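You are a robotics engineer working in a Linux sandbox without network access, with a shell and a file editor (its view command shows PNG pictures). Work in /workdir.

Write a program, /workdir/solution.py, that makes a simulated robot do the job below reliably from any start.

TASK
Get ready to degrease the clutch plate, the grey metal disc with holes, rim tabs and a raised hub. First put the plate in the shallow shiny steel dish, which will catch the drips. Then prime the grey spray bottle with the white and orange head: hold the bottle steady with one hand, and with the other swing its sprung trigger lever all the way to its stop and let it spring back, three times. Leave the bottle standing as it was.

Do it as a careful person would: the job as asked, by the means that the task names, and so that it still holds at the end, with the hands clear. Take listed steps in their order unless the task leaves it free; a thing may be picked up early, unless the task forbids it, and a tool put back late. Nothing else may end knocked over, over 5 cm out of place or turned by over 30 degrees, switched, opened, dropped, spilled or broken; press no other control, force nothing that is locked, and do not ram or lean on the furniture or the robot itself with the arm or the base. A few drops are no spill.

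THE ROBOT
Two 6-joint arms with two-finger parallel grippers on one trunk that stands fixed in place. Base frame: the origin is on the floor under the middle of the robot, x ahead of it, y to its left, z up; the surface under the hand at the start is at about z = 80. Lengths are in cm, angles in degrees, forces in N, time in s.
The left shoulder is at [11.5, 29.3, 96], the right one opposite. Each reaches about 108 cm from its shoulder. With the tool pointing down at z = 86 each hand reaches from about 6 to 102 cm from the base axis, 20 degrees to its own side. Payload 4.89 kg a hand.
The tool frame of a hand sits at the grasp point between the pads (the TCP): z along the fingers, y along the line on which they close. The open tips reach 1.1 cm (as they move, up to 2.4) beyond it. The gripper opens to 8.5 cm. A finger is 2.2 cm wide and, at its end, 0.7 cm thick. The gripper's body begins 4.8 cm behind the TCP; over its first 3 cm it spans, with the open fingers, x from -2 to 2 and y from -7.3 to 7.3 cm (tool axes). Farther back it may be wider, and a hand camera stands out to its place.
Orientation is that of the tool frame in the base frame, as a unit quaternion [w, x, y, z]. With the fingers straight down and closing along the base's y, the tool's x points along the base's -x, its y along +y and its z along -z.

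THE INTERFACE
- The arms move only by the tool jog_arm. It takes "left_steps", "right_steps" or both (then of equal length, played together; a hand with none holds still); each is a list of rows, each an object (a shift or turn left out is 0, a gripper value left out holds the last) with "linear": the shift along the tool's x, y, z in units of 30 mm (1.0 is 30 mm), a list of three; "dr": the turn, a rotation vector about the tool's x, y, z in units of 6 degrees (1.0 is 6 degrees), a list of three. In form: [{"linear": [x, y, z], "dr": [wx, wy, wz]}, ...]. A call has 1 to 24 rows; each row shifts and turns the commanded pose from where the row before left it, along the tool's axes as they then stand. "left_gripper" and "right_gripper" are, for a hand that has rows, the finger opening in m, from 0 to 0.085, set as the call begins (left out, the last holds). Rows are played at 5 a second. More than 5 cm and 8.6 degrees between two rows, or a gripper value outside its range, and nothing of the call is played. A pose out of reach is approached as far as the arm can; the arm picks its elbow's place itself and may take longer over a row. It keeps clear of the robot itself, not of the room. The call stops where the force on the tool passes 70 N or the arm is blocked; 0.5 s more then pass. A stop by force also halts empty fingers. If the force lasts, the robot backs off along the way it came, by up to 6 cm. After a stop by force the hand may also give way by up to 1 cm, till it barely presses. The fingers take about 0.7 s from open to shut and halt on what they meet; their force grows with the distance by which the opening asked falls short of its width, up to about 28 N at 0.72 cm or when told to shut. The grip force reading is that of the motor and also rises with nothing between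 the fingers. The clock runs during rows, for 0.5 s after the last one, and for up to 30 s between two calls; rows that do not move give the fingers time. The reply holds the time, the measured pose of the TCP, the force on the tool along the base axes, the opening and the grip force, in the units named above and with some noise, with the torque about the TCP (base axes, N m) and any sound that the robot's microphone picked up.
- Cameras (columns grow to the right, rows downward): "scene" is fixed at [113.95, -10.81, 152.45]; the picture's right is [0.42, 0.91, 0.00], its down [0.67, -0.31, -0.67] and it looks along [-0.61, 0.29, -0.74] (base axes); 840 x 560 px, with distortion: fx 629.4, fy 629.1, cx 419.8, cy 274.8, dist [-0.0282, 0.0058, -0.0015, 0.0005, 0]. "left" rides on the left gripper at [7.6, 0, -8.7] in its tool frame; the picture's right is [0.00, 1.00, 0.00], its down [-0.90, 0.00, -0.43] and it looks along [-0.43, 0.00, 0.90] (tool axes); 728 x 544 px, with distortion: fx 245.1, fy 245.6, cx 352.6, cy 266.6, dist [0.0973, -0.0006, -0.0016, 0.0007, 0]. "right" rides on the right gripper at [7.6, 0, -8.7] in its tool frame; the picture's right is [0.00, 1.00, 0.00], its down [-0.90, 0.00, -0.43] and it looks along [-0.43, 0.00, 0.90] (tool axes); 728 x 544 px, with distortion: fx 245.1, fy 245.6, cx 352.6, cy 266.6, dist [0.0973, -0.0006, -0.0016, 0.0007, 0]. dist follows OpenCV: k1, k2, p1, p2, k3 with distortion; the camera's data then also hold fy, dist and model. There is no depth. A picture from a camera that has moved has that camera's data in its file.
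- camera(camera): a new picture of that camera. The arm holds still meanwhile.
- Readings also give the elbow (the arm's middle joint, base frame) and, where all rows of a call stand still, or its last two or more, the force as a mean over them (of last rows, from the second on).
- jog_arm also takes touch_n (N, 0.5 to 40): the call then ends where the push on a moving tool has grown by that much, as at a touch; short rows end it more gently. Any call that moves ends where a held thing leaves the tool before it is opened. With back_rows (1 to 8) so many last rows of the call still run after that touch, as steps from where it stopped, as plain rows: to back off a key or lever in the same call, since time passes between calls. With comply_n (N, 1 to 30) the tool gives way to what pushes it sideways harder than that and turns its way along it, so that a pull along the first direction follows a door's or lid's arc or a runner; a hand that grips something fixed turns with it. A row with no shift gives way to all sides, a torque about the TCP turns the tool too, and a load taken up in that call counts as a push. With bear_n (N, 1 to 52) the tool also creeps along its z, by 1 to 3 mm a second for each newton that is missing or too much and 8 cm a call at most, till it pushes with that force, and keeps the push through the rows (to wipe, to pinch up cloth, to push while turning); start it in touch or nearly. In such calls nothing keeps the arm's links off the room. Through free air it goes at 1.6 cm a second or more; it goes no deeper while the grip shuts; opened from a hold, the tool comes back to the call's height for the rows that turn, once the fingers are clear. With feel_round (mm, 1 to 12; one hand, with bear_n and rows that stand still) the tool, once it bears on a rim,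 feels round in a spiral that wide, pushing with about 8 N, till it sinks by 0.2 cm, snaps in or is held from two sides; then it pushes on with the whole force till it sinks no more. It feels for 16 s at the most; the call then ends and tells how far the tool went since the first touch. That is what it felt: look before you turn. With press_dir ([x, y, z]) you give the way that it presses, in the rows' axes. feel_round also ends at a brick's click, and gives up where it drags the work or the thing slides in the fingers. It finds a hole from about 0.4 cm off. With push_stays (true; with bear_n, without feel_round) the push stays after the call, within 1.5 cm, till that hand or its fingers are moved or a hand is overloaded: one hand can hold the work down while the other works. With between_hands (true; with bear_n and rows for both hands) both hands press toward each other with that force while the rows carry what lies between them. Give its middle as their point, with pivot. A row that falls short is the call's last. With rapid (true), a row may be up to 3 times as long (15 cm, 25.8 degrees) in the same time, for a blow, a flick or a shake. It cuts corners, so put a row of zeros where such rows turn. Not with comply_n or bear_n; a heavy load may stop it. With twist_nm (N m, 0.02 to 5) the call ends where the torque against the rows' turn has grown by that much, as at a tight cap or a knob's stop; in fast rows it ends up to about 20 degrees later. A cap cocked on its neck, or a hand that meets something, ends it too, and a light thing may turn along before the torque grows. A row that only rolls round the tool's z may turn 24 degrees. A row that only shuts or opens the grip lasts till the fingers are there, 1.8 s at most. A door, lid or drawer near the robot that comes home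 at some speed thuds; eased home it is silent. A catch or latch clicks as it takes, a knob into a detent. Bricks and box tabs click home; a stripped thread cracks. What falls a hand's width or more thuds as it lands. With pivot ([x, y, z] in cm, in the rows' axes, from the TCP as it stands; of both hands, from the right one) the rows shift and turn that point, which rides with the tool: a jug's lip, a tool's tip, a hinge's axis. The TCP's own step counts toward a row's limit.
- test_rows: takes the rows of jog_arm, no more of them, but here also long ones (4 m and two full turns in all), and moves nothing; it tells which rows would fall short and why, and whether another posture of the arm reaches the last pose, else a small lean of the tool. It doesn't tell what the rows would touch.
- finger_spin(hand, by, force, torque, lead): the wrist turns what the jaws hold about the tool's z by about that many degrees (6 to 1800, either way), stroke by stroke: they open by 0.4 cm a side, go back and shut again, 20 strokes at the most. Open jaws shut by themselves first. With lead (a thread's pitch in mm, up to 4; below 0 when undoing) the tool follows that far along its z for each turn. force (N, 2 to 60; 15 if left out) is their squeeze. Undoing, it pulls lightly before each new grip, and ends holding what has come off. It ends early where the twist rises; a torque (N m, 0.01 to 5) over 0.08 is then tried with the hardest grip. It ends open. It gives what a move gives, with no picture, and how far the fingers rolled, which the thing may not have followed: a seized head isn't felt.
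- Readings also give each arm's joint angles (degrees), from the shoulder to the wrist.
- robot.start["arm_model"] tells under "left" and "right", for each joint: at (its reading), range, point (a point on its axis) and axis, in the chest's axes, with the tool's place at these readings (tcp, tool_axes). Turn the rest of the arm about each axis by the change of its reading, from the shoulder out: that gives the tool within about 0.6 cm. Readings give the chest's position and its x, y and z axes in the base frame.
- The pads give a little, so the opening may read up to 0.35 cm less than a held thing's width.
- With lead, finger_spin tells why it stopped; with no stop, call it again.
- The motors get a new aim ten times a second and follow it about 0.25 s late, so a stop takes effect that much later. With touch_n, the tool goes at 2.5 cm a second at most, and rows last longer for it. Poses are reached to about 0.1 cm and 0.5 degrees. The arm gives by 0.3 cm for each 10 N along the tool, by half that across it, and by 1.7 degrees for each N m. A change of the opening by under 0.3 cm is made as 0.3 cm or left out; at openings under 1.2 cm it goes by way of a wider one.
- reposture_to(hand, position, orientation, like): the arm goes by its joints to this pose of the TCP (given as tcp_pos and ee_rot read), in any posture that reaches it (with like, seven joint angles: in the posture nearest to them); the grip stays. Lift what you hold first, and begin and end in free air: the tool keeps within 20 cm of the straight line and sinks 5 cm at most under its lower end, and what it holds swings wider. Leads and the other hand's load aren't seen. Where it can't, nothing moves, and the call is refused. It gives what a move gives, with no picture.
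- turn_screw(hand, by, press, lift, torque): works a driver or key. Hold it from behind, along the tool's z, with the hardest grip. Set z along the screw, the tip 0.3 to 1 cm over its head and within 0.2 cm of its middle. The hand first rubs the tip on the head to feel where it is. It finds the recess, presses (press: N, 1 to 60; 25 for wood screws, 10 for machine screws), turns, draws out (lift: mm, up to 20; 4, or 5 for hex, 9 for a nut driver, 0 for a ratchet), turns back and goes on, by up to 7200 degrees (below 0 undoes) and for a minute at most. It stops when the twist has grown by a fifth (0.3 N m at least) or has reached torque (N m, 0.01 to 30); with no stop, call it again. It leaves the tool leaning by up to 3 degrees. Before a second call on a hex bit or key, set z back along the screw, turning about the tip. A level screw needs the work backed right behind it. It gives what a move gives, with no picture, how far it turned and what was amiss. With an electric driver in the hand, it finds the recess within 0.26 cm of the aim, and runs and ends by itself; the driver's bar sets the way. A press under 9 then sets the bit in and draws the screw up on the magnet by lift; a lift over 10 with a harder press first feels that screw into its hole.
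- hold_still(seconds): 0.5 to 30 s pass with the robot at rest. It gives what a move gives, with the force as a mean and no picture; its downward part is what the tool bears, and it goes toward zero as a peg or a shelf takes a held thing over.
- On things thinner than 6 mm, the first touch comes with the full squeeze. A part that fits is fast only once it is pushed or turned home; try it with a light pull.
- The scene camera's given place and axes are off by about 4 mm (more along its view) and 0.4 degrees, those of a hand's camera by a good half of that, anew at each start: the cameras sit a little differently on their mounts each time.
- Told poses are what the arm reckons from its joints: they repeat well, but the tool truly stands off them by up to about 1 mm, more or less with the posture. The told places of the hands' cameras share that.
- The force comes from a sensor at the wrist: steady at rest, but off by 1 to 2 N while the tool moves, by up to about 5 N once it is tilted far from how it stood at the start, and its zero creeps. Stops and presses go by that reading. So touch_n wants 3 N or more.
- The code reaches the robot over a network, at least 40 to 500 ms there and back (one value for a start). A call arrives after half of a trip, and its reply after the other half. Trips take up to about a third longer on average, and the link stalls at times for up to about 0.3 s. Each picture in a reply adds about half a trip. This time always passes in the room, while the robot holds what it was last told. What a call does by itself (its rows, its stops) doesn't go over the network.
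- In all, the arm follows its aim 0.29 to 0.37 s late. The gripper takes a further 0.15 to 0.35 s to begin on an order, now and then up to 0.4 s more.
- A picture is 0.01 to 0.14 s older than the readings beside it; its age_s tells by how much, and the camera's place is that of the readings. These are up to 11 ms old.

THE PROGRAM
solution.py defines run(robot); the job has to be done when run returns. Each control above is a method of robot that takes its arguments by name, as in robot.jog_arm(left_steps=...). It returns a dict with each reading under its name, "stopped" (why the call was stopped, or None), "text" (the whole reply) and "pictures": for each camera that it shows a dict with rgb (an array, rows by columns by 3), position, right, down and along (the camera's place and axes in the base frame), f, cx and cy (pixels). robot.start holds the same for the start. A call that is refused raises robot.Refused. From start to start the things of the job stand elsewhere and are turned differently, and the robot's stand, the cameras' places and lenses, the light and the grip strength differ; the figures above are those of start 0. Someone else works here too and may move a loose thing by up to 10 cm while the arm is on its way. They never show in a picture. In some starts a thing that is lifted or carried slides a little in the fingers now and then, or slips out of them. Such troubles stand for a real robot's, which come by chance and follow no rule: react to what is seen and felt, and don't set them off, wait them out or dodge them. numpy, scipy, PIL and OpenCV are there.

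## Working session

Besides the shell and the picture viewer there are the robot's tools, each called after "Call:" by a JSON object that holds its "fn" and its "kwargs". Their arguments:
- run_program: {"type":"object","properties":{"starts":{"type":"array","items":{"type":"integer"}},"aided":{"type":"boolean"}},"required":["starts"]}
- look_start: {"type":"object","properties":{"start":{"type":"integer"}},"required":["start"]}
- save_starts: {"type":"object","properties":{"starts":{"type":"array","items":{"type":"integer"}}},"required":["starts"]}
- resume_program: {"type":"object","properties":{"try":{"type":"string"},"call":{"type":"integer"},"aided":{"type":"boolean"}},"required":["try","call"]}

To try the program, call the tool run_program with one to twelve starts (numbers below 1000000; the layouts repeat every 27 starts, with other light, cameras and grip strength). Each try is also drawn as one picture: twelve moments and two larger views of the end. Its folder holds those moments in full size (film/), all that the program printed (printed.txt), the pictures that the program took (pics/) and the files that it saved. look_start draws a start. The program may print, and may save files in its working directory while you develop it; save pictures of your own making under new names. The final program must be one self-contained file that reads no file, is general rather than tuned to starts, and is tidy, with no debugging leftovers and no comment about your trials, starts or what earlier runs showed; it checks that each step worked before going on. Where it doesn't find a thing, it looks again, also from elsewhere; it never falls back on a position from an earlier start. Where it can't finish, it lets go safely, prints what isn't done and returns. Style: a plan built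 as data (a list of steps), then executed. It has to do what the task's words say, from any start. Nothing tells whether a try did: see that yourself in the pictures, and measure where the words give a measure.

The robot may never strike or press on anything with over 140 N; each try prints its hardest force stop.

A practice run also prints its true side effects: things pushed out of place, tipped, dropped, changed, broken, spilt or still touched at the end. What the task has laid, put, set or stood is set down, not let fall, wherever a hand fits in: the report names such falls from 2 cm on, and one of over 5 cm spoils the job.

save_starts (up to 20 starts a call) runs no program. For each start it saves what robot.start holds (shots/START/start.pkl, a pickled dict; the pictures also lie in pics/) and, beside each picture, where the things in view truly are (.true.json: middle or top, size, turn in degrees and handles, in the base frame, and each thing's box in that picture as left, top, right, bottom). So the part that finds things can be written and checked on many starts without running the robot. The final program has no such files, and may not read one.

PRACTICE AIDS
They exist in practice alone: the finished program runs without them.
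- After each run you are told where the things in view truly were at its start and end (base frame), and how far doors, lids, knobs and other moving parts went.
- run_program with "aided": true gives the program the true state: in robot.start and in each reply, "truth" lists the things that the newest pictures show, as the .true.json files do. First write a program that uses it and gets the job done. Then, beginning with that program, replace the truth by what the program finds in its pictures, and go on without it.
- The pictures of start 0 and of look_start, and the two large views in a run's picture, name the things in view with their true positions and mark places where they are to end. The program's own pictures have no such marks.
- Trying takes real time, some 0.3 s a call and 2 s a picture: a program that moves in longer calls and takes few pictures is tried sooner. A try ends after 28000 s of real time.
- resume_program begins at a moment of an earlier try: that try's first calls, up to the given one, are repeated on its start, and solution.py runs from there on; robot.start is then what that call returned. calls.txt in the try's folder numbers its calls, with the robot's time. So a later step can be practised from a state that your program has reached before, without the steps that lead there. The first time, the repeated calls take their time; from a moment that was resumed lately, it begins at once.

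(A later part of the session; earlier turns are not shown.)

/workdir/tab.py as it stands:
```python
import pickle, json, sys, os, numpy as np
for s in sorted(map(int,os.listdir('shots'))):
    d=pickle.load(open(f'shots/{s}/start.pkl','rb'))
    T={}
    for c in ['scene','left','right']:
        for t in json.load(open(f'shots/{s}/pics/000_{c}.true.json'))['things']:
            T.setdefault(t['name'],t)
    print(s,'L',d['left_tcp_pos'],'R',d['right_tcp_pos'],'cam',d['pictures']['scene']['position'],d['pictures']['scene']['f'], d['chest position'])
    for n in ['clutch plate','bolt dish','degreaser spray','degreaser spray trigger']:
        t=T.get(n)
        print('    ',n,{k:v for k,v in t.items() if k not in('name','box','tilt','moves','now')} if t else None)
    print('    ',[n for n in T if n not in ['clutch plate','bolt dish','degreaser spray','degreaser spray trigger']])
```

View /workdir/pics/m0.png

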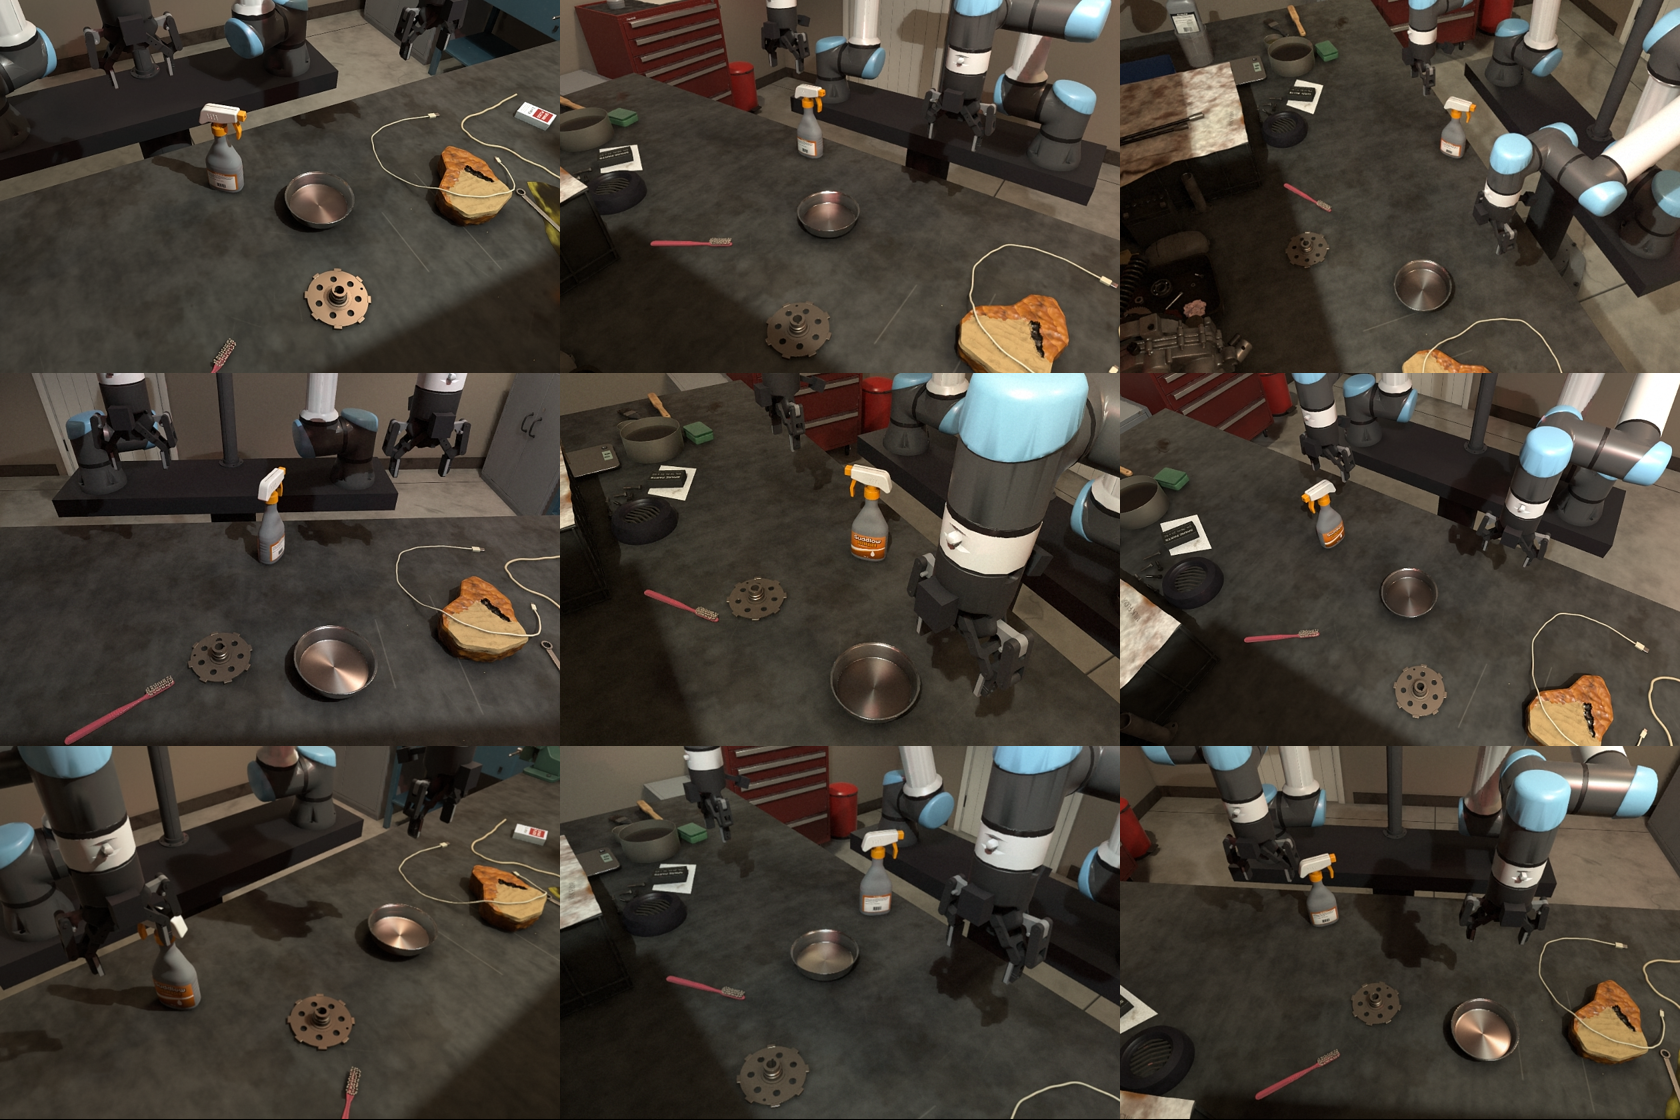

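View /workdir/pics/m1.png

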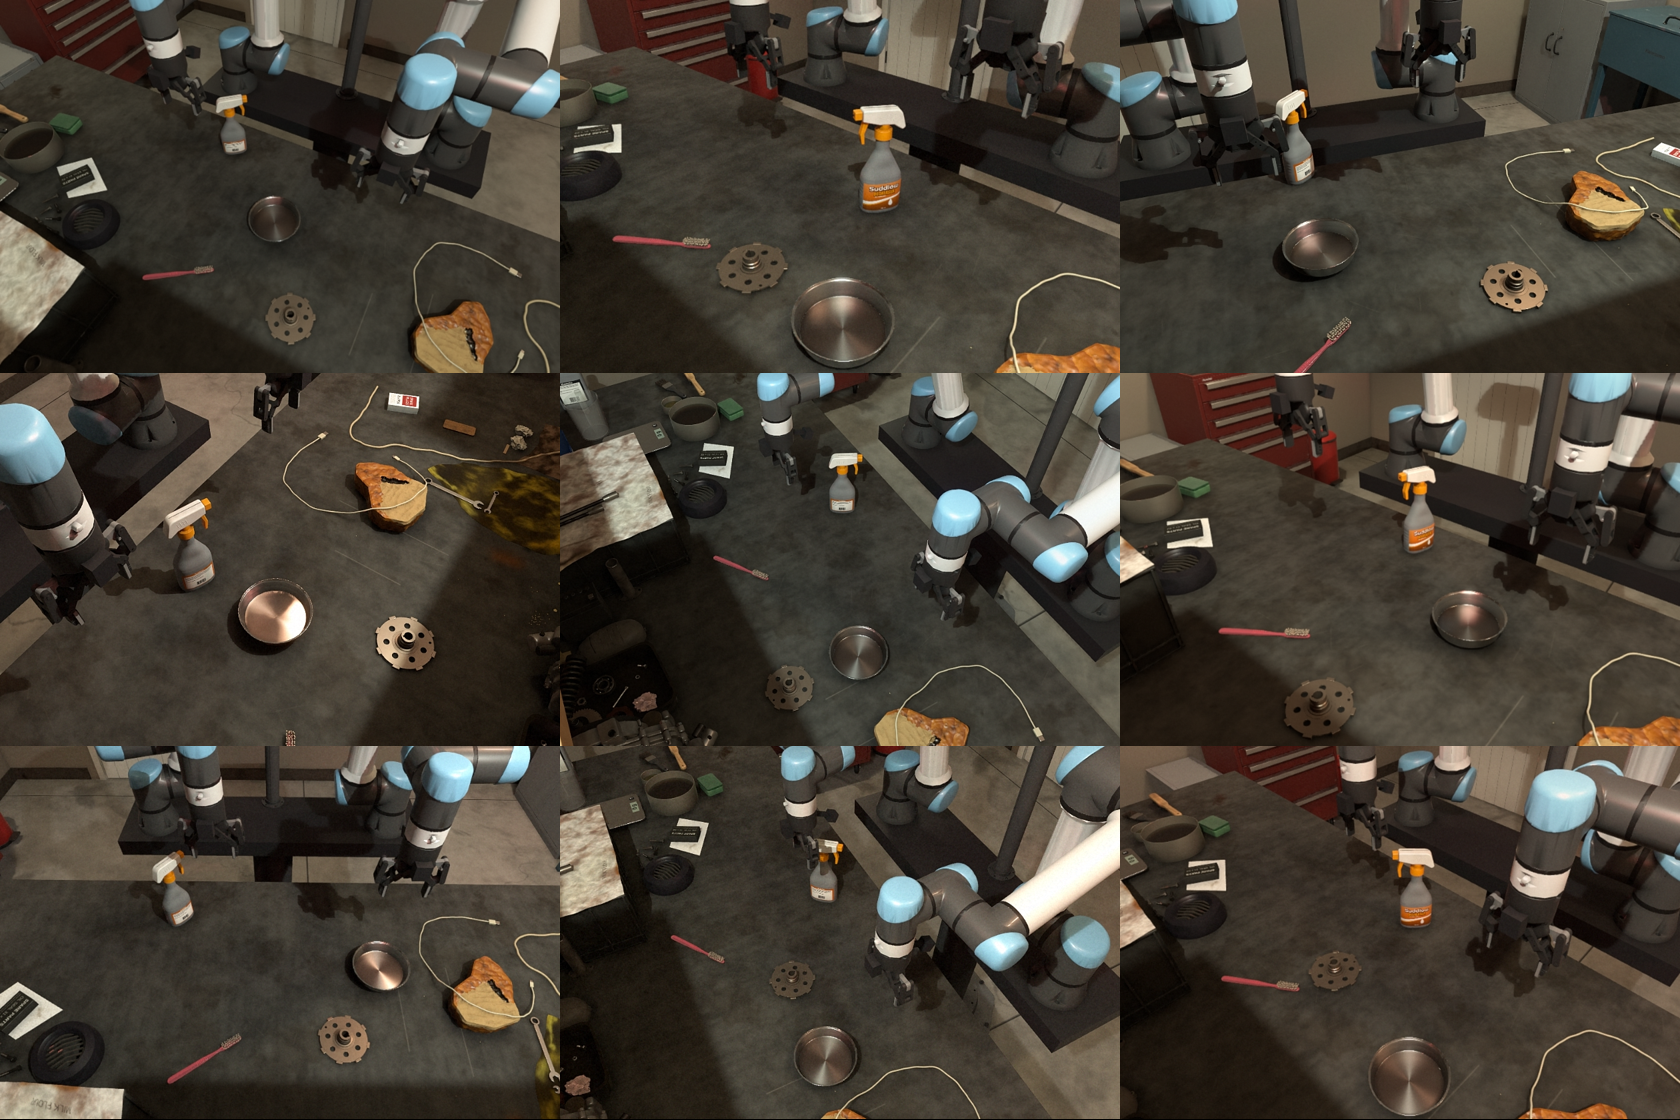

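View /workdir/pics/m2.png

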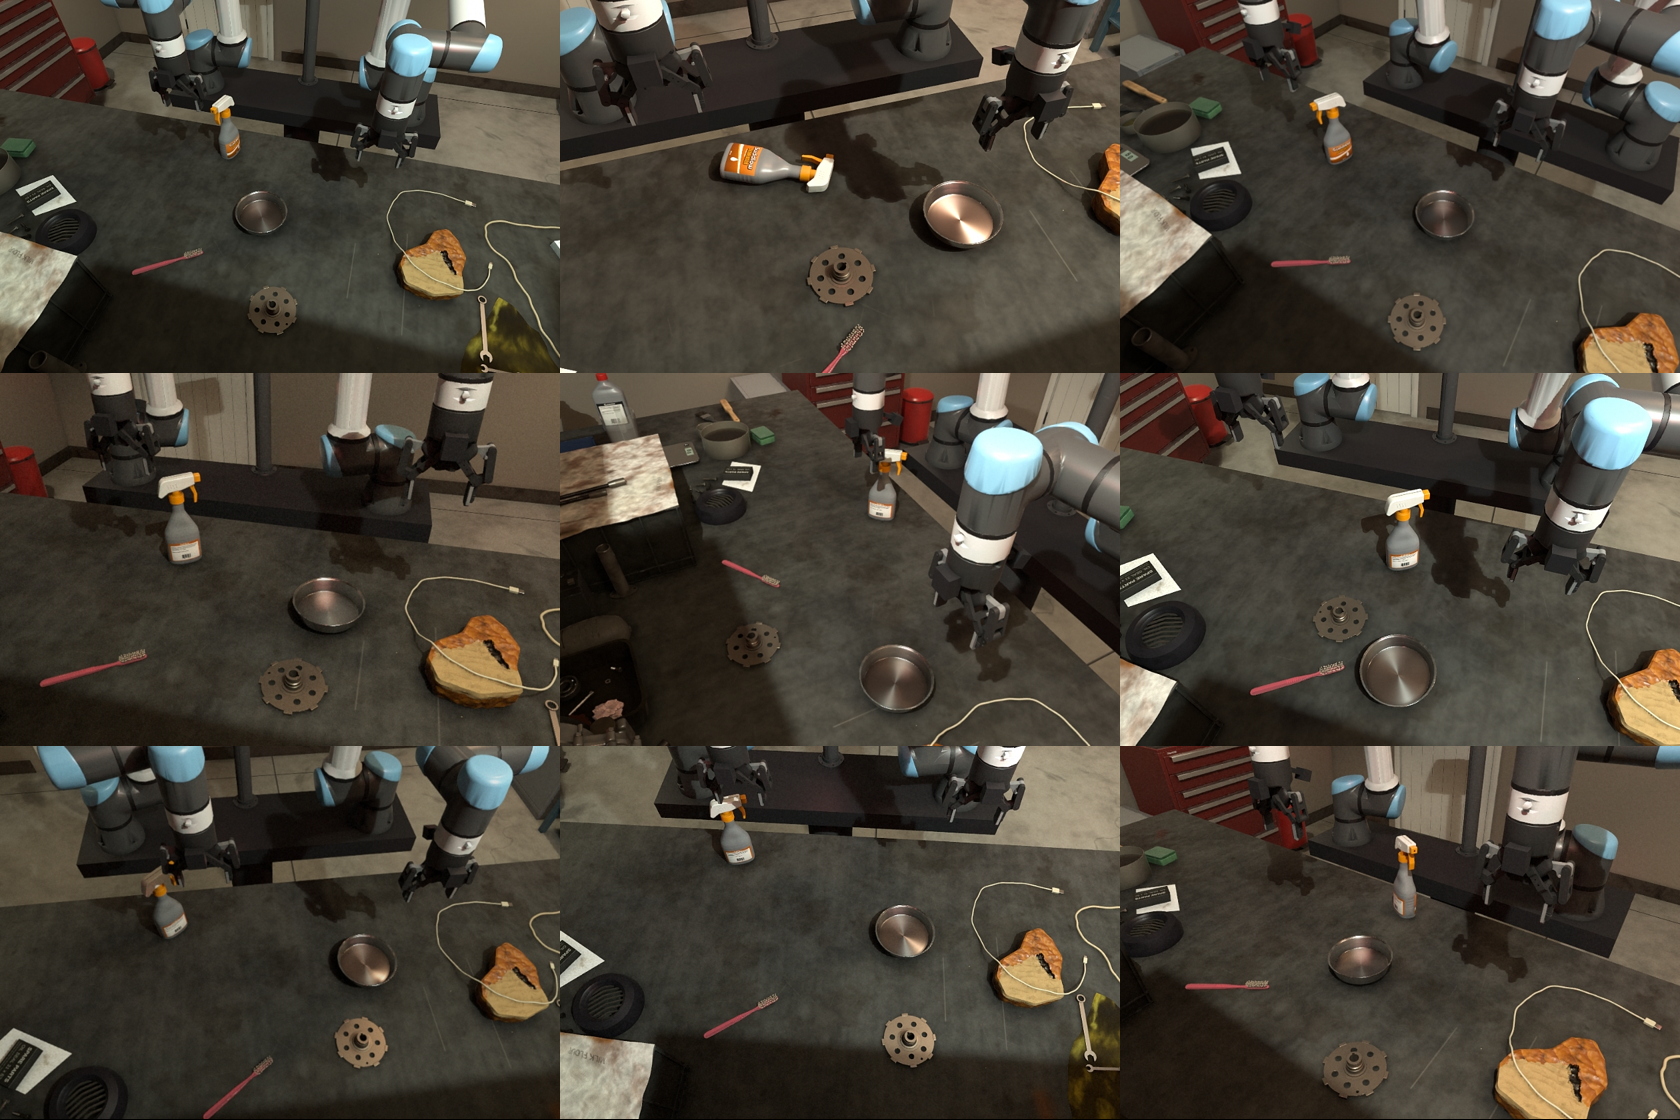

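Call:
{"fn": "save_starts", "kwargs": {"starts": [46,73,100,127,27,28,29,30,31,32,33,34,35,36,37,38,39,40,41,42]}}

```text
shots/46: start.pkl, pics/000_scene.true.json, pics/000_right.true.json, pics/000_left.true.json
shots/73: start.pkl, pics/000_scene.true.json, pics/000_right.true.json, pics/000_left.true.json
shots/100: start.pkl, pics/000_scene.true.json, pics/000_right.true.json, pics/000_left.true.json
shots/127: start.pkl, pics/000_scene.true.json, pics/000_right.true.json, pics/000_left.true.json
shots/27: start.pkl, pics/000_scene.true.json, pics/000_right.true.json, pics/000_left.true.json
shots/28: start.pkl, pics/000_scene.true.json, pics/000_right.true.json, pics/000_left.true.json
shots/29: start.pkl, pics/000_scene.true.json, pics/000_right.true.json, pics/000_left.true.json
shots/30: start.pkl, pics/000_scene.true.json, pics/000_right.true.json, pics/000_left.true.json
shots/31: start.pkl, pics/000_scene.true.json, pics/000_right.true.json, pics/000_left.true.json
shots/32: start.pkl, pics/000_scene.true.json, pics/000_right.true.json, pics/000_left.true.json
shots/33: start.pkl, pics/000_scene.true.json, pics/000_right.true.json, pics/000_left.true.json
shots/34: start.pkl, pics/000_scene.true.json, pics/000_right.true.json, pics/000_left.true.json
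shots/35: start.pkl, pics/000_scene.true.json, pics/000_right.true.json, pics/000_left.true.json
shots/36: start.pkl, pics/000_scene.true.json, pics/000_right.true.json, pics/000_left.true.json
shots/37: start.pkl, pics/000_scene.true.json, pics/000_right.true.json, pics/000_left.true.json
shots/38: start.pkl, pics/000_scene.true.json, pics/000_right.true.json, pics/000_left.true.json
shots/39: start.pkl, pics/000_scene.true.json, pics/000_right.true.json, pics/000_left.true.json
shots/40: start.pkl, pics/000_scene.true.json, pics/000_right.true.json, pics/000_left.true.json
shots/41: start.pkl, pics/000_scene.true.json, pics/000_right.true.json, pics/000_left.true.json
shots/42: start.pkl, pics/000_scene.true.json, pics/000_right.true.json, pics/000_left.true.json
```

```bash
cd /workdir; python3 tab.py | grep -A5 -E '^(19|46|73|100|127|27|28|32|0|1|5) L' | grep -v -E 'trigger|charging' | cut -c1-150; python3 - <<'E'
from PIL import Image
import json
W=Image.new('RGB',(1500,1000))
for i,s in enumerate([10,4,0,12,21]):
    T={t['name']:t for t in json.load(open(f'shots/{s}/pics/000_scene.true.json'))['things']}
    im=Image.open(f'shots/{s}/pics/000_scene.png')
    b=T['degreaser spray']['box']; c=((b[0]+b[2])//2,(b[1]+b[3])//2)
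    W.paste(im.crop((c[0]-45,c[1]-90,c[0]+45,c[1]+90)).resize((300,600),Image.BICUBIC),(i*300,0))
    b=T['clutch plate' if i%2==0 else 'bolt dish']['box']; c=((b[0]+b[2])//2,(b[1]+b[3])//2)
    W.paste(im.crop((c[0]-75,c[1]-100,c[0]+75,c[1]+100)).resize((300,400),Image.BICUBIC),(i*300,600))
W.save('pics/z.png')
E
```

```text
0 L [55.31, 48.68, 109.03] R [47.13, -5.52, 112.57] cam [113.95 -10.81 152.45] 629.4 [0.0, 0.03, 95.99]
     clutch plate {'centre': [83.9, 15.3, 81.7], 'size': [12.3, 12.3, 3.4], 'yaw': -91.0, 'foot_top_z': [80.0, 83.4]}
     bolt dish {'centre': [63.1, 22.5, 82.1], 'size': [15.0, 14.6, 4.2], 'yaw': 91.0, 'foot_top_z': [80.0, 84.2]}
     degreaser spray {'centre': [48.4, 7.1, 91.2], 'size': [9.9, 5.2, 22.5], 'yaw': -133.0, 'foot_top_z': [80.0, 102.5]}
1 L [55.84, 25.9, 104.18] R [50.66, -23.99, 108.61] cam [128.55  48.43 143.84] 597.8 [0.01, 0.01, 96.01]
     clutch plate {'centre': [97.1, 16.7, 81.7], 'size': [12.3, 12.3, 3.4], 'yaw': 48.0, 'foot_top_z': [80.0, 83.4]}
     bolt dish {'centre': [69.7, 3.5, 82.1], 'size': [15.0, 14.6, 4.2], 'yaw': -17.0, 'foot_top_z': [80.0, 84.2]}
     degreaser spray {'centre': [46.7, -19.7, 91.2], 'size': [9.9, 5.2, 22.5], 'yaw': -89.0, 'foot_top_z': [80.0, 102.5]}
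--
5 L [53.61, 28.67, 101.74] R [52.43, -19.86, 104.39] cam [107.18  31.62 164.99] 535.5 [0.0, 0.01, 95.98]
     clutch plate {'centre': [83.6, 23.6, 81.7], 'size': [12.3, 12.3, 3.4], 'yaw': 47.0, 'foot_top_z': [80.0, 83.4]}
     bolt dish {'centre': [63.3, 9.8, 82.1], 'size': [15.0, 14.6, 4.2], 'yaw': 106.0, 'foot_top_z': [80.0, 84.2]}
     degreaser spray {'centre': [57.1, -20.9, 91.2], 'size': [9.9, 5.2, 22.5], 'yaw': 169.0, 'foot_top_z': [80.0, 102.5]}
--
19 L [64.61, 28.81, 103.5] R [51.51, -22.07, 111.29] cam [108.69 -13.45 157.43] 725.9 [-0.02, -0.0, 96.0]
     clutch plate {'centre': [68.0, -0.6, 81.7], 'size': [12.3, 12.3, 3.4], 'yaw': 115.0, 'foot_top_z': [80.0, 83.4]}
     bolt dish {'centre': [63.7, 24.8, 82.1], 'size': [15.0, 14.6, 4.2], 'yaw': 42.0, 'foot_top_z': [80.0, 84.2]}
     degreaser spray {'centre': [40.5, -5.9, 82.3], 'size': [9.9, 5.2, 22.5], 'yaw': -25.0, 'foot_top_z': [78.6, 85.9]}
--
27 L [60.74, 46.38, 101.68] R [55.75, -5.34, 103.03] cam [110.14 -15.71 153.08] 677.2 [0.02, -0.0, 96.01]
     clutch plate {'centre': [83.9, 15.3, 81.7], 'size': [12.3, 12.3, 3.4], 'yaw': -91.0, 'foot_top_z': [80.0, 83.4]}
     bolt dish {'centre': [63.1, 22.5, 82.1], 'size': [15.0, 14.6, 4.2], 'yaw': 91.0, 'foot_top_z': [80.0, 84.2]}
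     degreaser spray {'centre': [48.4, 7.1, 91.2], 'size': [9.9, 5.2, 22.5], 'yaw': -133.0, 'foot_top_z': [80.0, 102.5]}
28 L [61.44, 31.08, 103.8] R [54.64, -29.64, 103.03] cam [105.12  42.22 169.66] 534.4 [0.01, 0.0, 95.98]
     clutch plate {'centre': [97.1, 16.7, 81.7], 'size': [12.3, 12.3, 3.4], 'yaw': 48.0, 'foot_top_z': [80.0, 83.4]}
     bolt dish {'centre': [69.7, 3.5, 82.1], 'size': [15.0, 14.6, 4.2], 'yaw': -17.0, 'foot_top_z': [80.0, 84.2]}
     degreaser spray {'centre': [46.7, -19.7, 91.2], 'size': [9.9, 5.2, 22.5], 'yaw': -89.0, 'foot_top_z': [80.0, 102.5]}
--
32 L [37.06, 63.64, 105.11] R [64.21, -22.52, 109.84] cam [103.08  77.69 163.21] 722.3 [-0.01, 0.0, 96.0]
     clutch plate {'centre': [83.6, 23.6, 81.7], 'size': [12.3, 12.3, 3.4], 'yaw': 47.0, 'foot_top_z': [80.0, 83.4]}
     bolt dish {'centre': [63.3, 9.8, 82.1], 'size': [15.0, 14.6, 4.2], 'yaw': 106.0, 'foot_top_z': [80.0, 84.2]}
     degreaser spray {'centre': [57.1, -20.9, 91.2], 'size': [9.9, 5.2, 22.5], 'yaw': 169.0, 'foot_top_z': [80.0, 102.5]}
--
46 L [61.01, 23.47, 106.03] R [69.16, -33.18, 102.24] cam [104.98 -15.12 158.19] 590.1 [0.01, 0.01, 96.0]
     clutch plate {'centre': [68.0, -0.6, 81.7], 'size': [12.3, 12.3, 3.4], 'yaw': 115.0, 'foot_top_z': [80.0, 83.4]}
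     bolt dish {'centre': [63.7, 24.8, 82.1], 'size': [15.0, 14.6, 4.2], 'yaw': 42.0, 'foot_top_z': [80.0, 84.2]}
     degreaser spray {'centre': [40.5, -5.9, 82.3], 'size': [9.9, 5.2, 22.5], 'yaw': -25.0, 'foot_top_z': [78.6, 85.9]}
73 L [54.87, 26.05, 106.63] R [53.42, -17.03, 107.49] cam [115.19  28.51 147.58] 639.0 [0.01, 0.02, 96.0]
     clutch plate {'centre': [68.0, -0.6, 81.7], 'size': [12.3, 12.3, 3.4], 'yaw': 115.0, 'foot_top_z': [80.0, 83.4]}
     bolt dish {'centre': [63.7, 24.8, 82.1], 'size': [15.0, 14.6, 4.2], 'yaw': 42.0, 'foot_top_z': [80.0, 84.2]}
     degreaser spray {'centre': [40.5, -5.9, 82.3], 'size': [9.9, 5.2, 22.5], 'yaw': -25.0, 'foot_top_z': [78.6, 85.9]}
100 L [63.12, 34.21, 112.21] R [64.68, -24.89, 103.02] cam [ 98.31  18.75 168.26] 552.2 [-0.0, 0.02, 95.99]
     clutch plate {'centre': [68.0, -0.6, 81.7], 'size': [12.3, 12.3, 3.4], 'yaw': 115.0, 'foot_top_z': [80.0, 83.4]}
     bolt dish {'centre': [63.7, 24.8, 82.1], 'size': [15.0, 14.6, 4.2], 'yaw': 42.0, 'foot_top_z': [80.0, 84.2]}
     degreaser spray {'centre': [40.5, -5.9, 82.3], 'size': [9.9, 5.2, 22.5], 'yaw': -25.0, 'foot_top_z': [78.6, 85.9]}
127 L [60.19, 31.38, 105.49] R [53.34, -17.15, 107.42] cam [105.68 -34.99 199.19] 733.9 [0.0, 0.01, 95.99]
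     clutch plate {'centre': [68.0, -0.6, 81.7], 'size': [12.3, 12.3, 3.4], 'yaw': 115.0, 'foot_top_z': [80.0, 83.4]}
     bolt dish {'centre': [63.7, 24.8, 82.1], 'size': [15.0, 14.6, 4.2], 'yaw': 42.0, 'foot_top_z': [80.0, 84.2]}
     degreaser spray {'centre': [40.5, -5.9, 82.3], 'size': [9.9, 5.2, 22.5], 'yaw': -25.0, 'foot_top_z': [78.6, 85.9]}
```

View /workdir/pics/z.png

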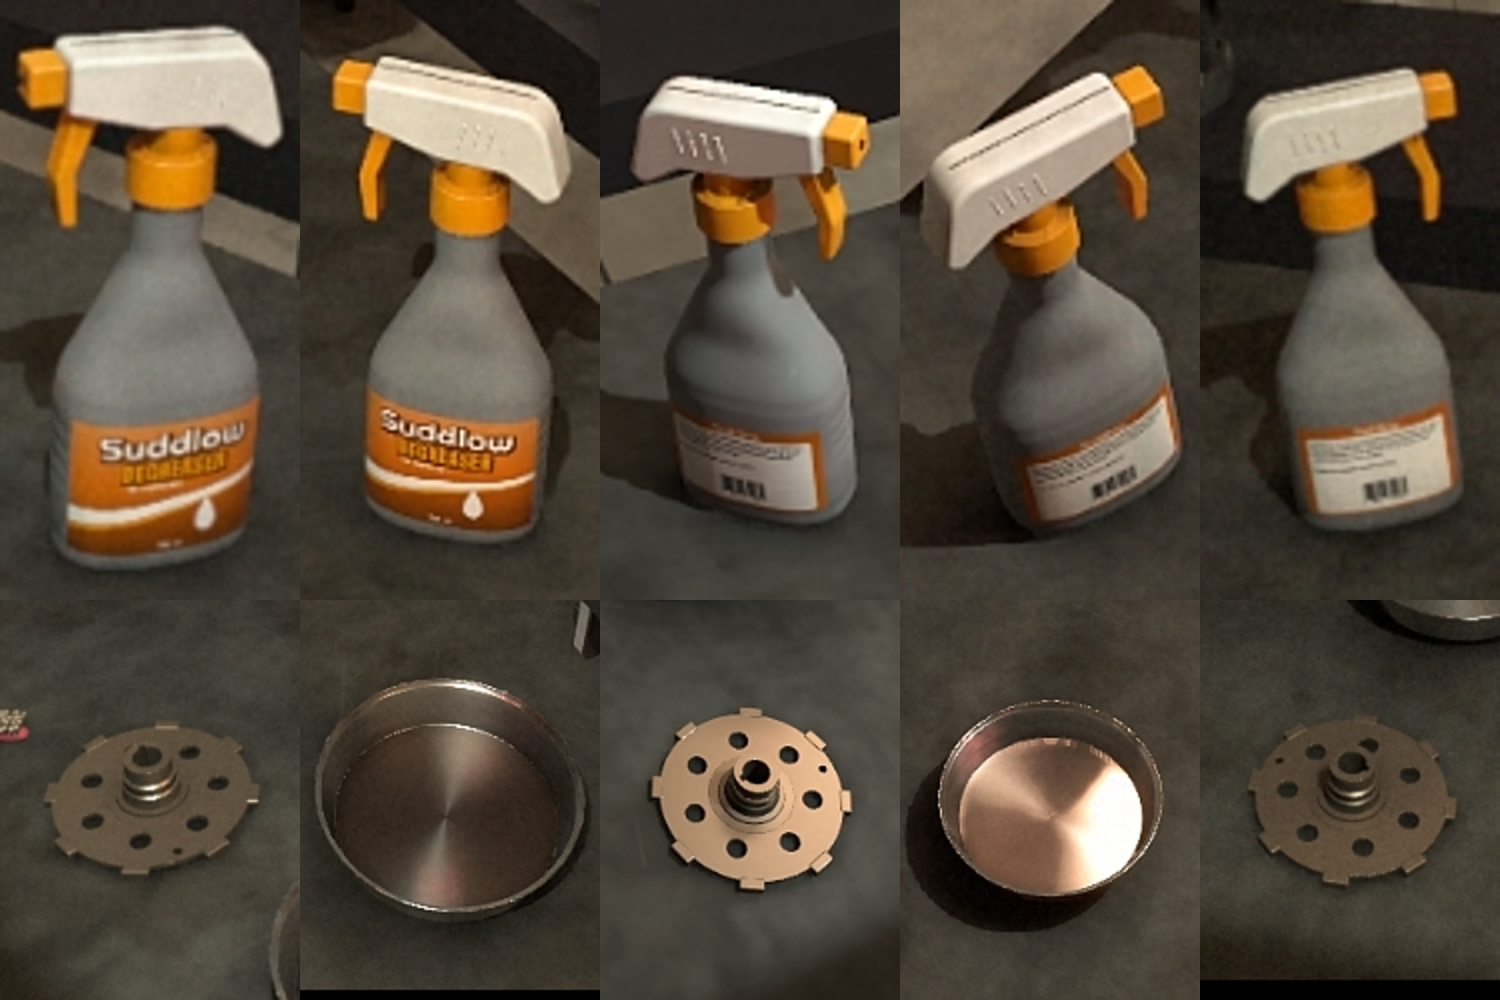

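```bash
cd /workdir; cat > kin0.py <<'E'
import pickle, numpy as np
from scipy.spatial.transform import Rotation as Rot
np.set_printoptions(precision=3,suppress=True)
for s in (0,5):
  d=pickle.load(open(f'shots/{s}/start.pkl','rb'))
  for h in ('left','right'):
    m=d['arm_model'][h]
    P=np.array(m['point']);A=np.array(m['axis']);q=np.array(m['at'])
    R=np.eye(3);t=np.zeros(3)
    print(s,h,q)
    for i in range(7):
        print('  ',i,R@P[i]+t,R@A[i])
        if i==2: continue
        Ri=Rot.from_rotvec(A[i]/np.linalg.norm(A[i])*np.radians(-q[i])).as_matrix()
        t=t+R@(P[i]-Ri@P[i]); R=R@Ri
    print('  tcp',R@m['tcp']+t,'axes',(R@np.array(m['tool_axes']).T).T.round(2).tolist())
E
python3 kin0.py
```

```text
0 left [-23.37  -1.24   0.    98.93  97.66  89.99 -23.37]
   0 [ 6. 42.  0.] [ 0.  0. -1.]
   1 [ 5.995 28.2    0.   ] [-0.  1.  0.]
   2 [ 5.995 28.2    0.   ] [0. 0. 0.]
   3 [ 5.996 41.299 42.5  ] [-0.  1.  0.]
   4 [ 6.    41.299 81.7  ] [ 0. -1.  0.]
   5 [ 6.002 28.596 81.7  ] [1. 0. 0.]
   6 [16.009 18.602 81.696] [ 0.  1. -0.]
  tcp [16.004  4.392 81.701] axes [[-1.0, 0.0, -0.0], [0.0, -0.0, -1.0], [-0.0, -1.0, 0.0]]
0 right [27.46  5.58  0.   86.68 92.29 90.02 27.52]
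   0 [  6. -42.   0.] [0. 0. 1.]
   1 [  6.005 -28.197   0.   ] [0. 1. 0.]
   2 [  6.005 -28.197   0.   ] [0. 0. 0.]
   3 [  6.007 -41.3    42.502] [ 0.  1. -0.]
   4 [  6.011 -41.298  81.695] [-0. -1.  0.]
   5 [  6.017 -28.601  81.695] [-1.  0.  0.]
   6 [ 16.018 -18.597  81.693] [ 0.  1. -0.]
  tcp [16.011 -4.397 81.694] axes [[-1.0, 0.0, 0.0], [0.0, 0.0, 1.0], [0.0, 1.0, -0.0]]
5 left [ -0.18   0.55   0.   108.16 108.8   89.84   0.14]
   0 [ 6. 42.  0.] [ 0.  0. -1.]
   1 [ 5.997 28.2    0.   ] [0. 1. 0.]
   2 [ 5.997 28.2    0.   ] [0. 0. 0.]
   3 [ 6.    41.299 42.502] [ 0.  1. -0.]
   4 [ 6.004 41.304 81.705] [-0. -1.  0.]
   5 [ 6.005 28.604 81.705] [ 1. -0. -0.]
   6 [16.    18.599 81.707] [0. 1. 0.]
  tcp [15.999  4.399 81.707] axes [[-1.0, 0.0, 0.0], [-0.0, 0.0, -1.0], [-0.0, -1.0, -0.0]]
5 right [ 10.42   2.31   0.   102.33 104.7   90.03  10.44]
   0 [  6. -42.   0.] [0. 0. 1.]
   1 [  5.996 -28.202   0.   ] [-0.  1.  0.]
   2 [  5.996 -28.202  -0.   ] [0. 0. 0.]
   3 [  6.002 -41.299  42.505] [-0.  1. -0.]
   4 [  6.005 -41.299  81.704] [ 0. -1. -0.]
   5 [  6.002 -28.599  81.704] [-1. -0. -0.]
   6 [ 16.005 -18.598  81.708] [-0.  1.  0.]
  tcp [16.008 -4.398 81.702] axes [[-1.0, -0.0, -0.0], [-0.0, -0.0, 1.0], [-0.0, 1.0, 0.0]]
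```

```bash
mkdir -p /workdir/dev && cd /workdir/dev && cat > lib0.py <<'E'
import pickle
import numpy as np
from scipy.spatial.transform import Rotation as Rot

def unit(v):
    v=np.asarray(v,float); return v/np.linalg.norm(v)
def rot(axis,deg): return Rot.from_rotvec(unit(axis)*np.radians(deg)).as_matrix()
def qR(q): return Rot.from_quat([q[1],q[2],q[3],q[0]]).as_matrix()
def Rq(R):
    x,y,z,w=Rot.from_matrix(R).as_quat(); return [float(w),float(x),float(y),float(z)]
def frame(z,xhint):
    z=unit(z); x=unit(np.asarray(xhint,float)-z*np.dot(xhint,z)); return np.column_stack([x,np.cross(z,x),z])
DOWN=np.diag([-1.,1,-1])
CAM=np.array([7.6,0,-8.7])
def heading(d): return np.array([np.cos(np.radians(d)),np.sin(np.radians(d)),0])
class Rig:
    def __init__(s,robot):
        s.r=robot; s.last=robot.start; s.n=0
    def pose(s,h): return np.array(s.last[h+'_tcp_pos']),qR(s.last[h+'_ee_rot'])
    def keep(s,r):
        s.last={**s.last,**r}; return r
    def rows(s,h,p,R,step=4.0,turn=8.0,n=None):
        p0,R0=s.pose(h); p=np.asarray(p,float)
        rv=Rot.from_matrix(R0.T@R).as_rotvec()
        if n is None: n=max(1,int(np.ceil(max(np.linalg.norm(p-p0)/step,np.degrees(np.linalg.norm(rv))/turn))))
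        out=[]
        for i in range(n):
            Ri=R0@Rot.from_rotvec(rv*i/n).as_matrix()
            out.append({'linear':(Ri.T@(p-p0)/n/3).tolist(),'dr':(np.degrees(rv)/n/6).tolist()})
        return out
    def go(s,h,p,R=None,grip=None,step=4.0,**kw):
        if R is None: R=s.pose(h)[1]
        rows=s.rows(h,p,R,step)
        for i in range(0,len(rows),24):
            a={h+'_steps':rows[i:i+24]}
            if grip is not None: a[h+'_gripper']=grip/100
            r=s.keep(s.r.jog_arm(**a,**kw))
            if r['stopped']: print('stopped',r['stopped']); break
        return r
    def grip(s,h,w,n=5):
        return s.keep(s.r.jog_arm(**{h+'_steps':[{'linear':[0,0,0]}]*n,h+'_gripper':w/100}))
    def shot(s,c,name=None):
        r=s.r.camera(camera=c)
        if name: pickle.dump({'pic':r['pictures'][c],'truth':r.get('truth'),'read':{k:v for k,v in s.last.items() if k not in('pictures','text')}},open(name+'.pkl','wb'))
        return r
    def show(s,h,tag=''):
        l=s.last
        print(tag,h,'t',l['time_s'],l[h+'_tcp_pos'],'F',l[h+'_ft_force'],'T',l[h+'_ft_torque'],'w',l[h+'_gripper_width'],'g',l[h+'_grasp_force'],'q',l[h+'_joint angles'])
def truth(robot): return {t['name']:t for t in robot.start['truth']}
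E
cat > e1.py <<'E'
def run(robot):
    g=Rig(robot)
    print(type(robot.start['truth']), str(robot.start['truth'])[:300])
    B=np.array([48.4,7.1,80]); P=np.array([83.9,15.3,80]); D=np.array([63.1,22.5,80])
    r=g.go('right',[47,-20,118]); print(r['text']); print(r.keys(), r['pictures'].keys())
    g.go('left',[55,48,118])
    # left above plate and dish
    for nm,C in (('plate',P),('dish',D)):
        for k,(h,dx) in enumerate(((20,0),(10,2),(7,7.6))):
            g.go('left',C+[dx,0,h],DOWN); g.show('left',nm)
            r=g.shot('left',f'{nm}{k}')
        g.go('left',C+[0,0,20],DOWN)
    print(r['text'])
    g.go('left',[60,45,118])
    # right: side views of the bottle
    for k,(az,tilt,dist,z) in enumerate(((137,45,10,101),(137,55,11,95),(100,50,10,99),(60,45,10,101))):
        zt=heading(az)*np.sin(np.radians(tilt))+[0,0,-np.cos(np.radians(tilt))]
        R=frame(zt,[0,0,-1]); p=B-heading(az)*dist+[0,0,z-80]
        print(robot.test_rows(right_steps=g.rows('right',p,R,n=8))['text'])
        g.go('right',p,R); g.show('right','b')
        g.shot('right',f'bot{k}')
    g.shot('scene','scene')
E
cat lib0.py e1.py > ../solution.py
```

```text
(no output)
```

Call:
{"fn": "run_program", "kwargs": {"starts": [0], "aided": true}}

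```text
start 0: the program ran to its end; ended at 38 s after 30 calls; force stops 0; side effects: none; picture: runs/004_start0/film.png
truly, at the start (base frame, cm): clutch plate middle [83.9, 15.3, 81.7], turned -91.0 degrees; bolt dish middle [63.1, 22.5, 82.1], turned 91.0 degrees; degreaser spray middle [48.4, 7.1, 91.2], turned -133.0 degrees; degreaser spray trigger middle [50.5, 9.4, 98.0], turned to -0.0 degrees (shut 0.0, open 20.0); charging cable middle [63.4, 53.8, 81.9]; taped parcel middle [72.4, 54.4, 82.5], turned -90.0 degrees; large USB plug middle [47.3, 67.6, 80.3], turned 79.0 degrees; small USB plug middle [68.1, 70.7, 80.3], turned 163.0 degrees
truly, at the end (base frame, cm): clutch plate middle [83.9, 15.3, 81.7], turned -91.0 degrees; bolt dish middle [63.1, 22.5, 82.1], turned 91.0 degrees; degreaser spray middle [48.4, 7.1, 91.2], turned -133.0 degrees; degreaser spray trigger middle [50.5, 9.4, 98.0], turned to -0.0 degrees (shut 0.0, open 20.0); charging cable middle [63.4, 53.8, 81.9]; taped parcel middle [72.4, 54.4, 82.5], turned -90.0 degrees
truly, parts that move: degreaser spray trigger turns from 0 (shut) to 20 (open) degrees: -0 at the start, -0 to -0 on the way, -0 at the end
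p_force: 0.1
left_joint angles: [-23.4, -1.2, 0.0, 98.9, 97.7, 90.0, -23.4]
left_elbow: [5.4, 41.0, 138.5]
right_tcp_pos: [46.97, -20.03, 118.01]
right_ee_rot: [0.001, 0.001, 1.0, 0.002]
right_ft_force: [-1.2, 0.3, -0.1]
right_ft_torque: [-0.05, -0.15, 0.01]
right_gripper_width: 8.53
right_grasp_force: 0.0
right_joint angles: [11.4, -6.2, 0.0, 90.4, 84.4, 89.8, 11.4]
right_elbow: [1.41, -42.21, 138.3]
right joints allow a turn about the tool's z of: [160.0, -180.0]
chest position: [0.0, 0.03, 95.99]
chest axes: [[1.0, -0.0001, 0.0], [0.0001, 1.0, 0.0], [0.0, 0.0, 1.0]]
dict_keys(['stopped', 'text', 'time_s', 'left_tcp_pos', 'left_ee_rot', 'left_ft_force', 'left_ft_torque', 'left_gripper_width', 'left_grasp_force', 'left_joint angles', 'left_elbow', 'right_tcp_pos', 'right_ee_rot', 'right_ft_force', 'right_ft_torque', 'right_gripper_width', 'right_grasp_force', 'right_joint angles', 'right_elbow', "right joints allow a turn about the tool's z of", 'chest position', 'chest axes', 'truth', 'pictures']) dict_keys([])
plate left t 6.7 [83.87, 15.23, 100.01] F [-0.2, 0.6, 0.3] T [-0.11, -0.04, -0.02] w 8.53 g 0.0 q [9.6, 49.1, 0.0, 40.3, 89.3, 90.1, 9.6]
plate left t 8.9 [85.96, 15.31, 90.01] F [0.1, -0.6, 0.0] T [0.07, 0.03, -0.02] w 8.53 g 0.0 q [9.3, 54.5, 0.0, 45.0, 99.4, 90.0, 9.3]
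plate left t 10.8 [91.49, 15.3, 87.06] F [-0.1, -0.1, 0.1] T [0.0, -0.02, -0.03] w 8.53 g 0.1 q [8.7, 67.6, 0.0, 23.9, 91.7, 89.9, 8.7]
dish left t 15.4 [63.14, 22.49, 99.98] F [-0.4, -0.2, 0.3] T [0.06, -0.05, -0.02] w 8.53 g 0.1 q [6.0, 16.0, 0.0, 93.0, 109.2, 89.9, 6.0]
dish left t 17.5 [65.05, 22.55, 90.06] F [-0.9, -0.7, 0.0] T [0.1, -0.14, 0.01] w 8.53 g 0.2 q [5.8, 24.3, 0.0, 97.0, 120.7, 90.2, 5.8]
dish left t 19.4 [70.72, 22.53, 87.0] F [-0.8, -0.1, -0.2] T [0.0, -0.14, -0.02] w 8.53 g 0.1 q [5.3, 32.5, 0.0, 89.2, 121.9, 89.9, 5.2]
taken
every row is in reach
b right t 29.3 [55.65, 0.3, 100.97] F [-0.1, -2.4, 0.1] T [0.24, -0.03, -0.24] w 8.53 g 0.1 q [15.0, 30.0, 0.0, 74.9, 76.9, 52.9, -131.5]
every row is in reach
b right t 31.5 [56.56, -0.52, 95.09] F [0.9, -2.0, -0.6] T [0.19, 0.11, -0.17] w 8.53 g 0.0 q [12.5, 36.8, 0.0, 75.2, 73.1, 47.9, -140.2]
every row is in reach
b right t 34.4 [50.14, -2.69, 98.94] F [-0.5, -1.7, 1.2] T [-0.01, -0.04, -0.16] w 8.53 g 0.1 q [9.0, 11.2, 0.0, 114.9, 125.4, 40.0, -91.0]
every row is in reach
b right t 37.2 [43.41, -1.58, 101.09] F [-1.3, 0.1, 1.2] T [-0.15, -0.03, -0.18] w 8.53 g 0.0 q [20.9, -0.9, 0.0, 133.4, 170.3, 63.0, -29.8]
```

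```bash
cd /workdir; ls runs/004_start0 runs/004_start0/pics; cat runs/004_start0/calls.txt | cut -c1-150 | head -12; python3 - <<'E'
import pickle, numpy as np
from PIL import Image
d='runs/004_start0/'
import glob
f=lambda n:pickle.load(open(glob.glob(d+'**/'+n+'.pkl',recursive=True)[0],'rb'))['pic']['rgb']
Image.fromarray(np.vstack([np.hstack([f('plate1'),f('plate2')]),np.hstack([f('dish1'),f('dish2')])])).save('pics/a.png')
Image.fromarray(np.vstack([np.hstack([f('bot0'),f('bot1')]),np.hstack([f('bot2'),f('bot3')])])).save('pics/b.png')
E
```

```text
runs/004_start0:
bot0.pkl
bot1.pkl
bot2.pkl
bot3.pkl
calls.txt
dish0.pkl
dish1.pkl
dish2.pkl
film
film.png
pics
plate0.pkl
plate1.pkl
plate2.pkl
printed.txt
scene.pkl
solution.py

runs/004_start0/pics:
000_left.json
000_left.png
000_right.json
000_right.png
000_scene.json
000_scene.png
005_left.json
005_left.png
007_left.json
007_left.png
009_left.json
009_left.png
013_left.json
013_left.png
015_left.json
015_left.png
018_left.json
018_left.png
024_right.json
024_right.png
028_right.json
028_right.png
031_right.json
031_right.png
035_right.json
035_right.png
036_scene.json
036_scene.png
1 1.7 s jog_arm
2 3.3 s jog_arm
3 6.7 s jog_arm
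4 7.1 s camera
5 8.9 s jog_arm
6 9.2 s camera
7 10.8 s jog_arm
8 11.2 s camera
9 13.2 s jog_arm
10 15.4 s jog_arm
11 15.7 s camera
12 17.5 s jog_arm
```

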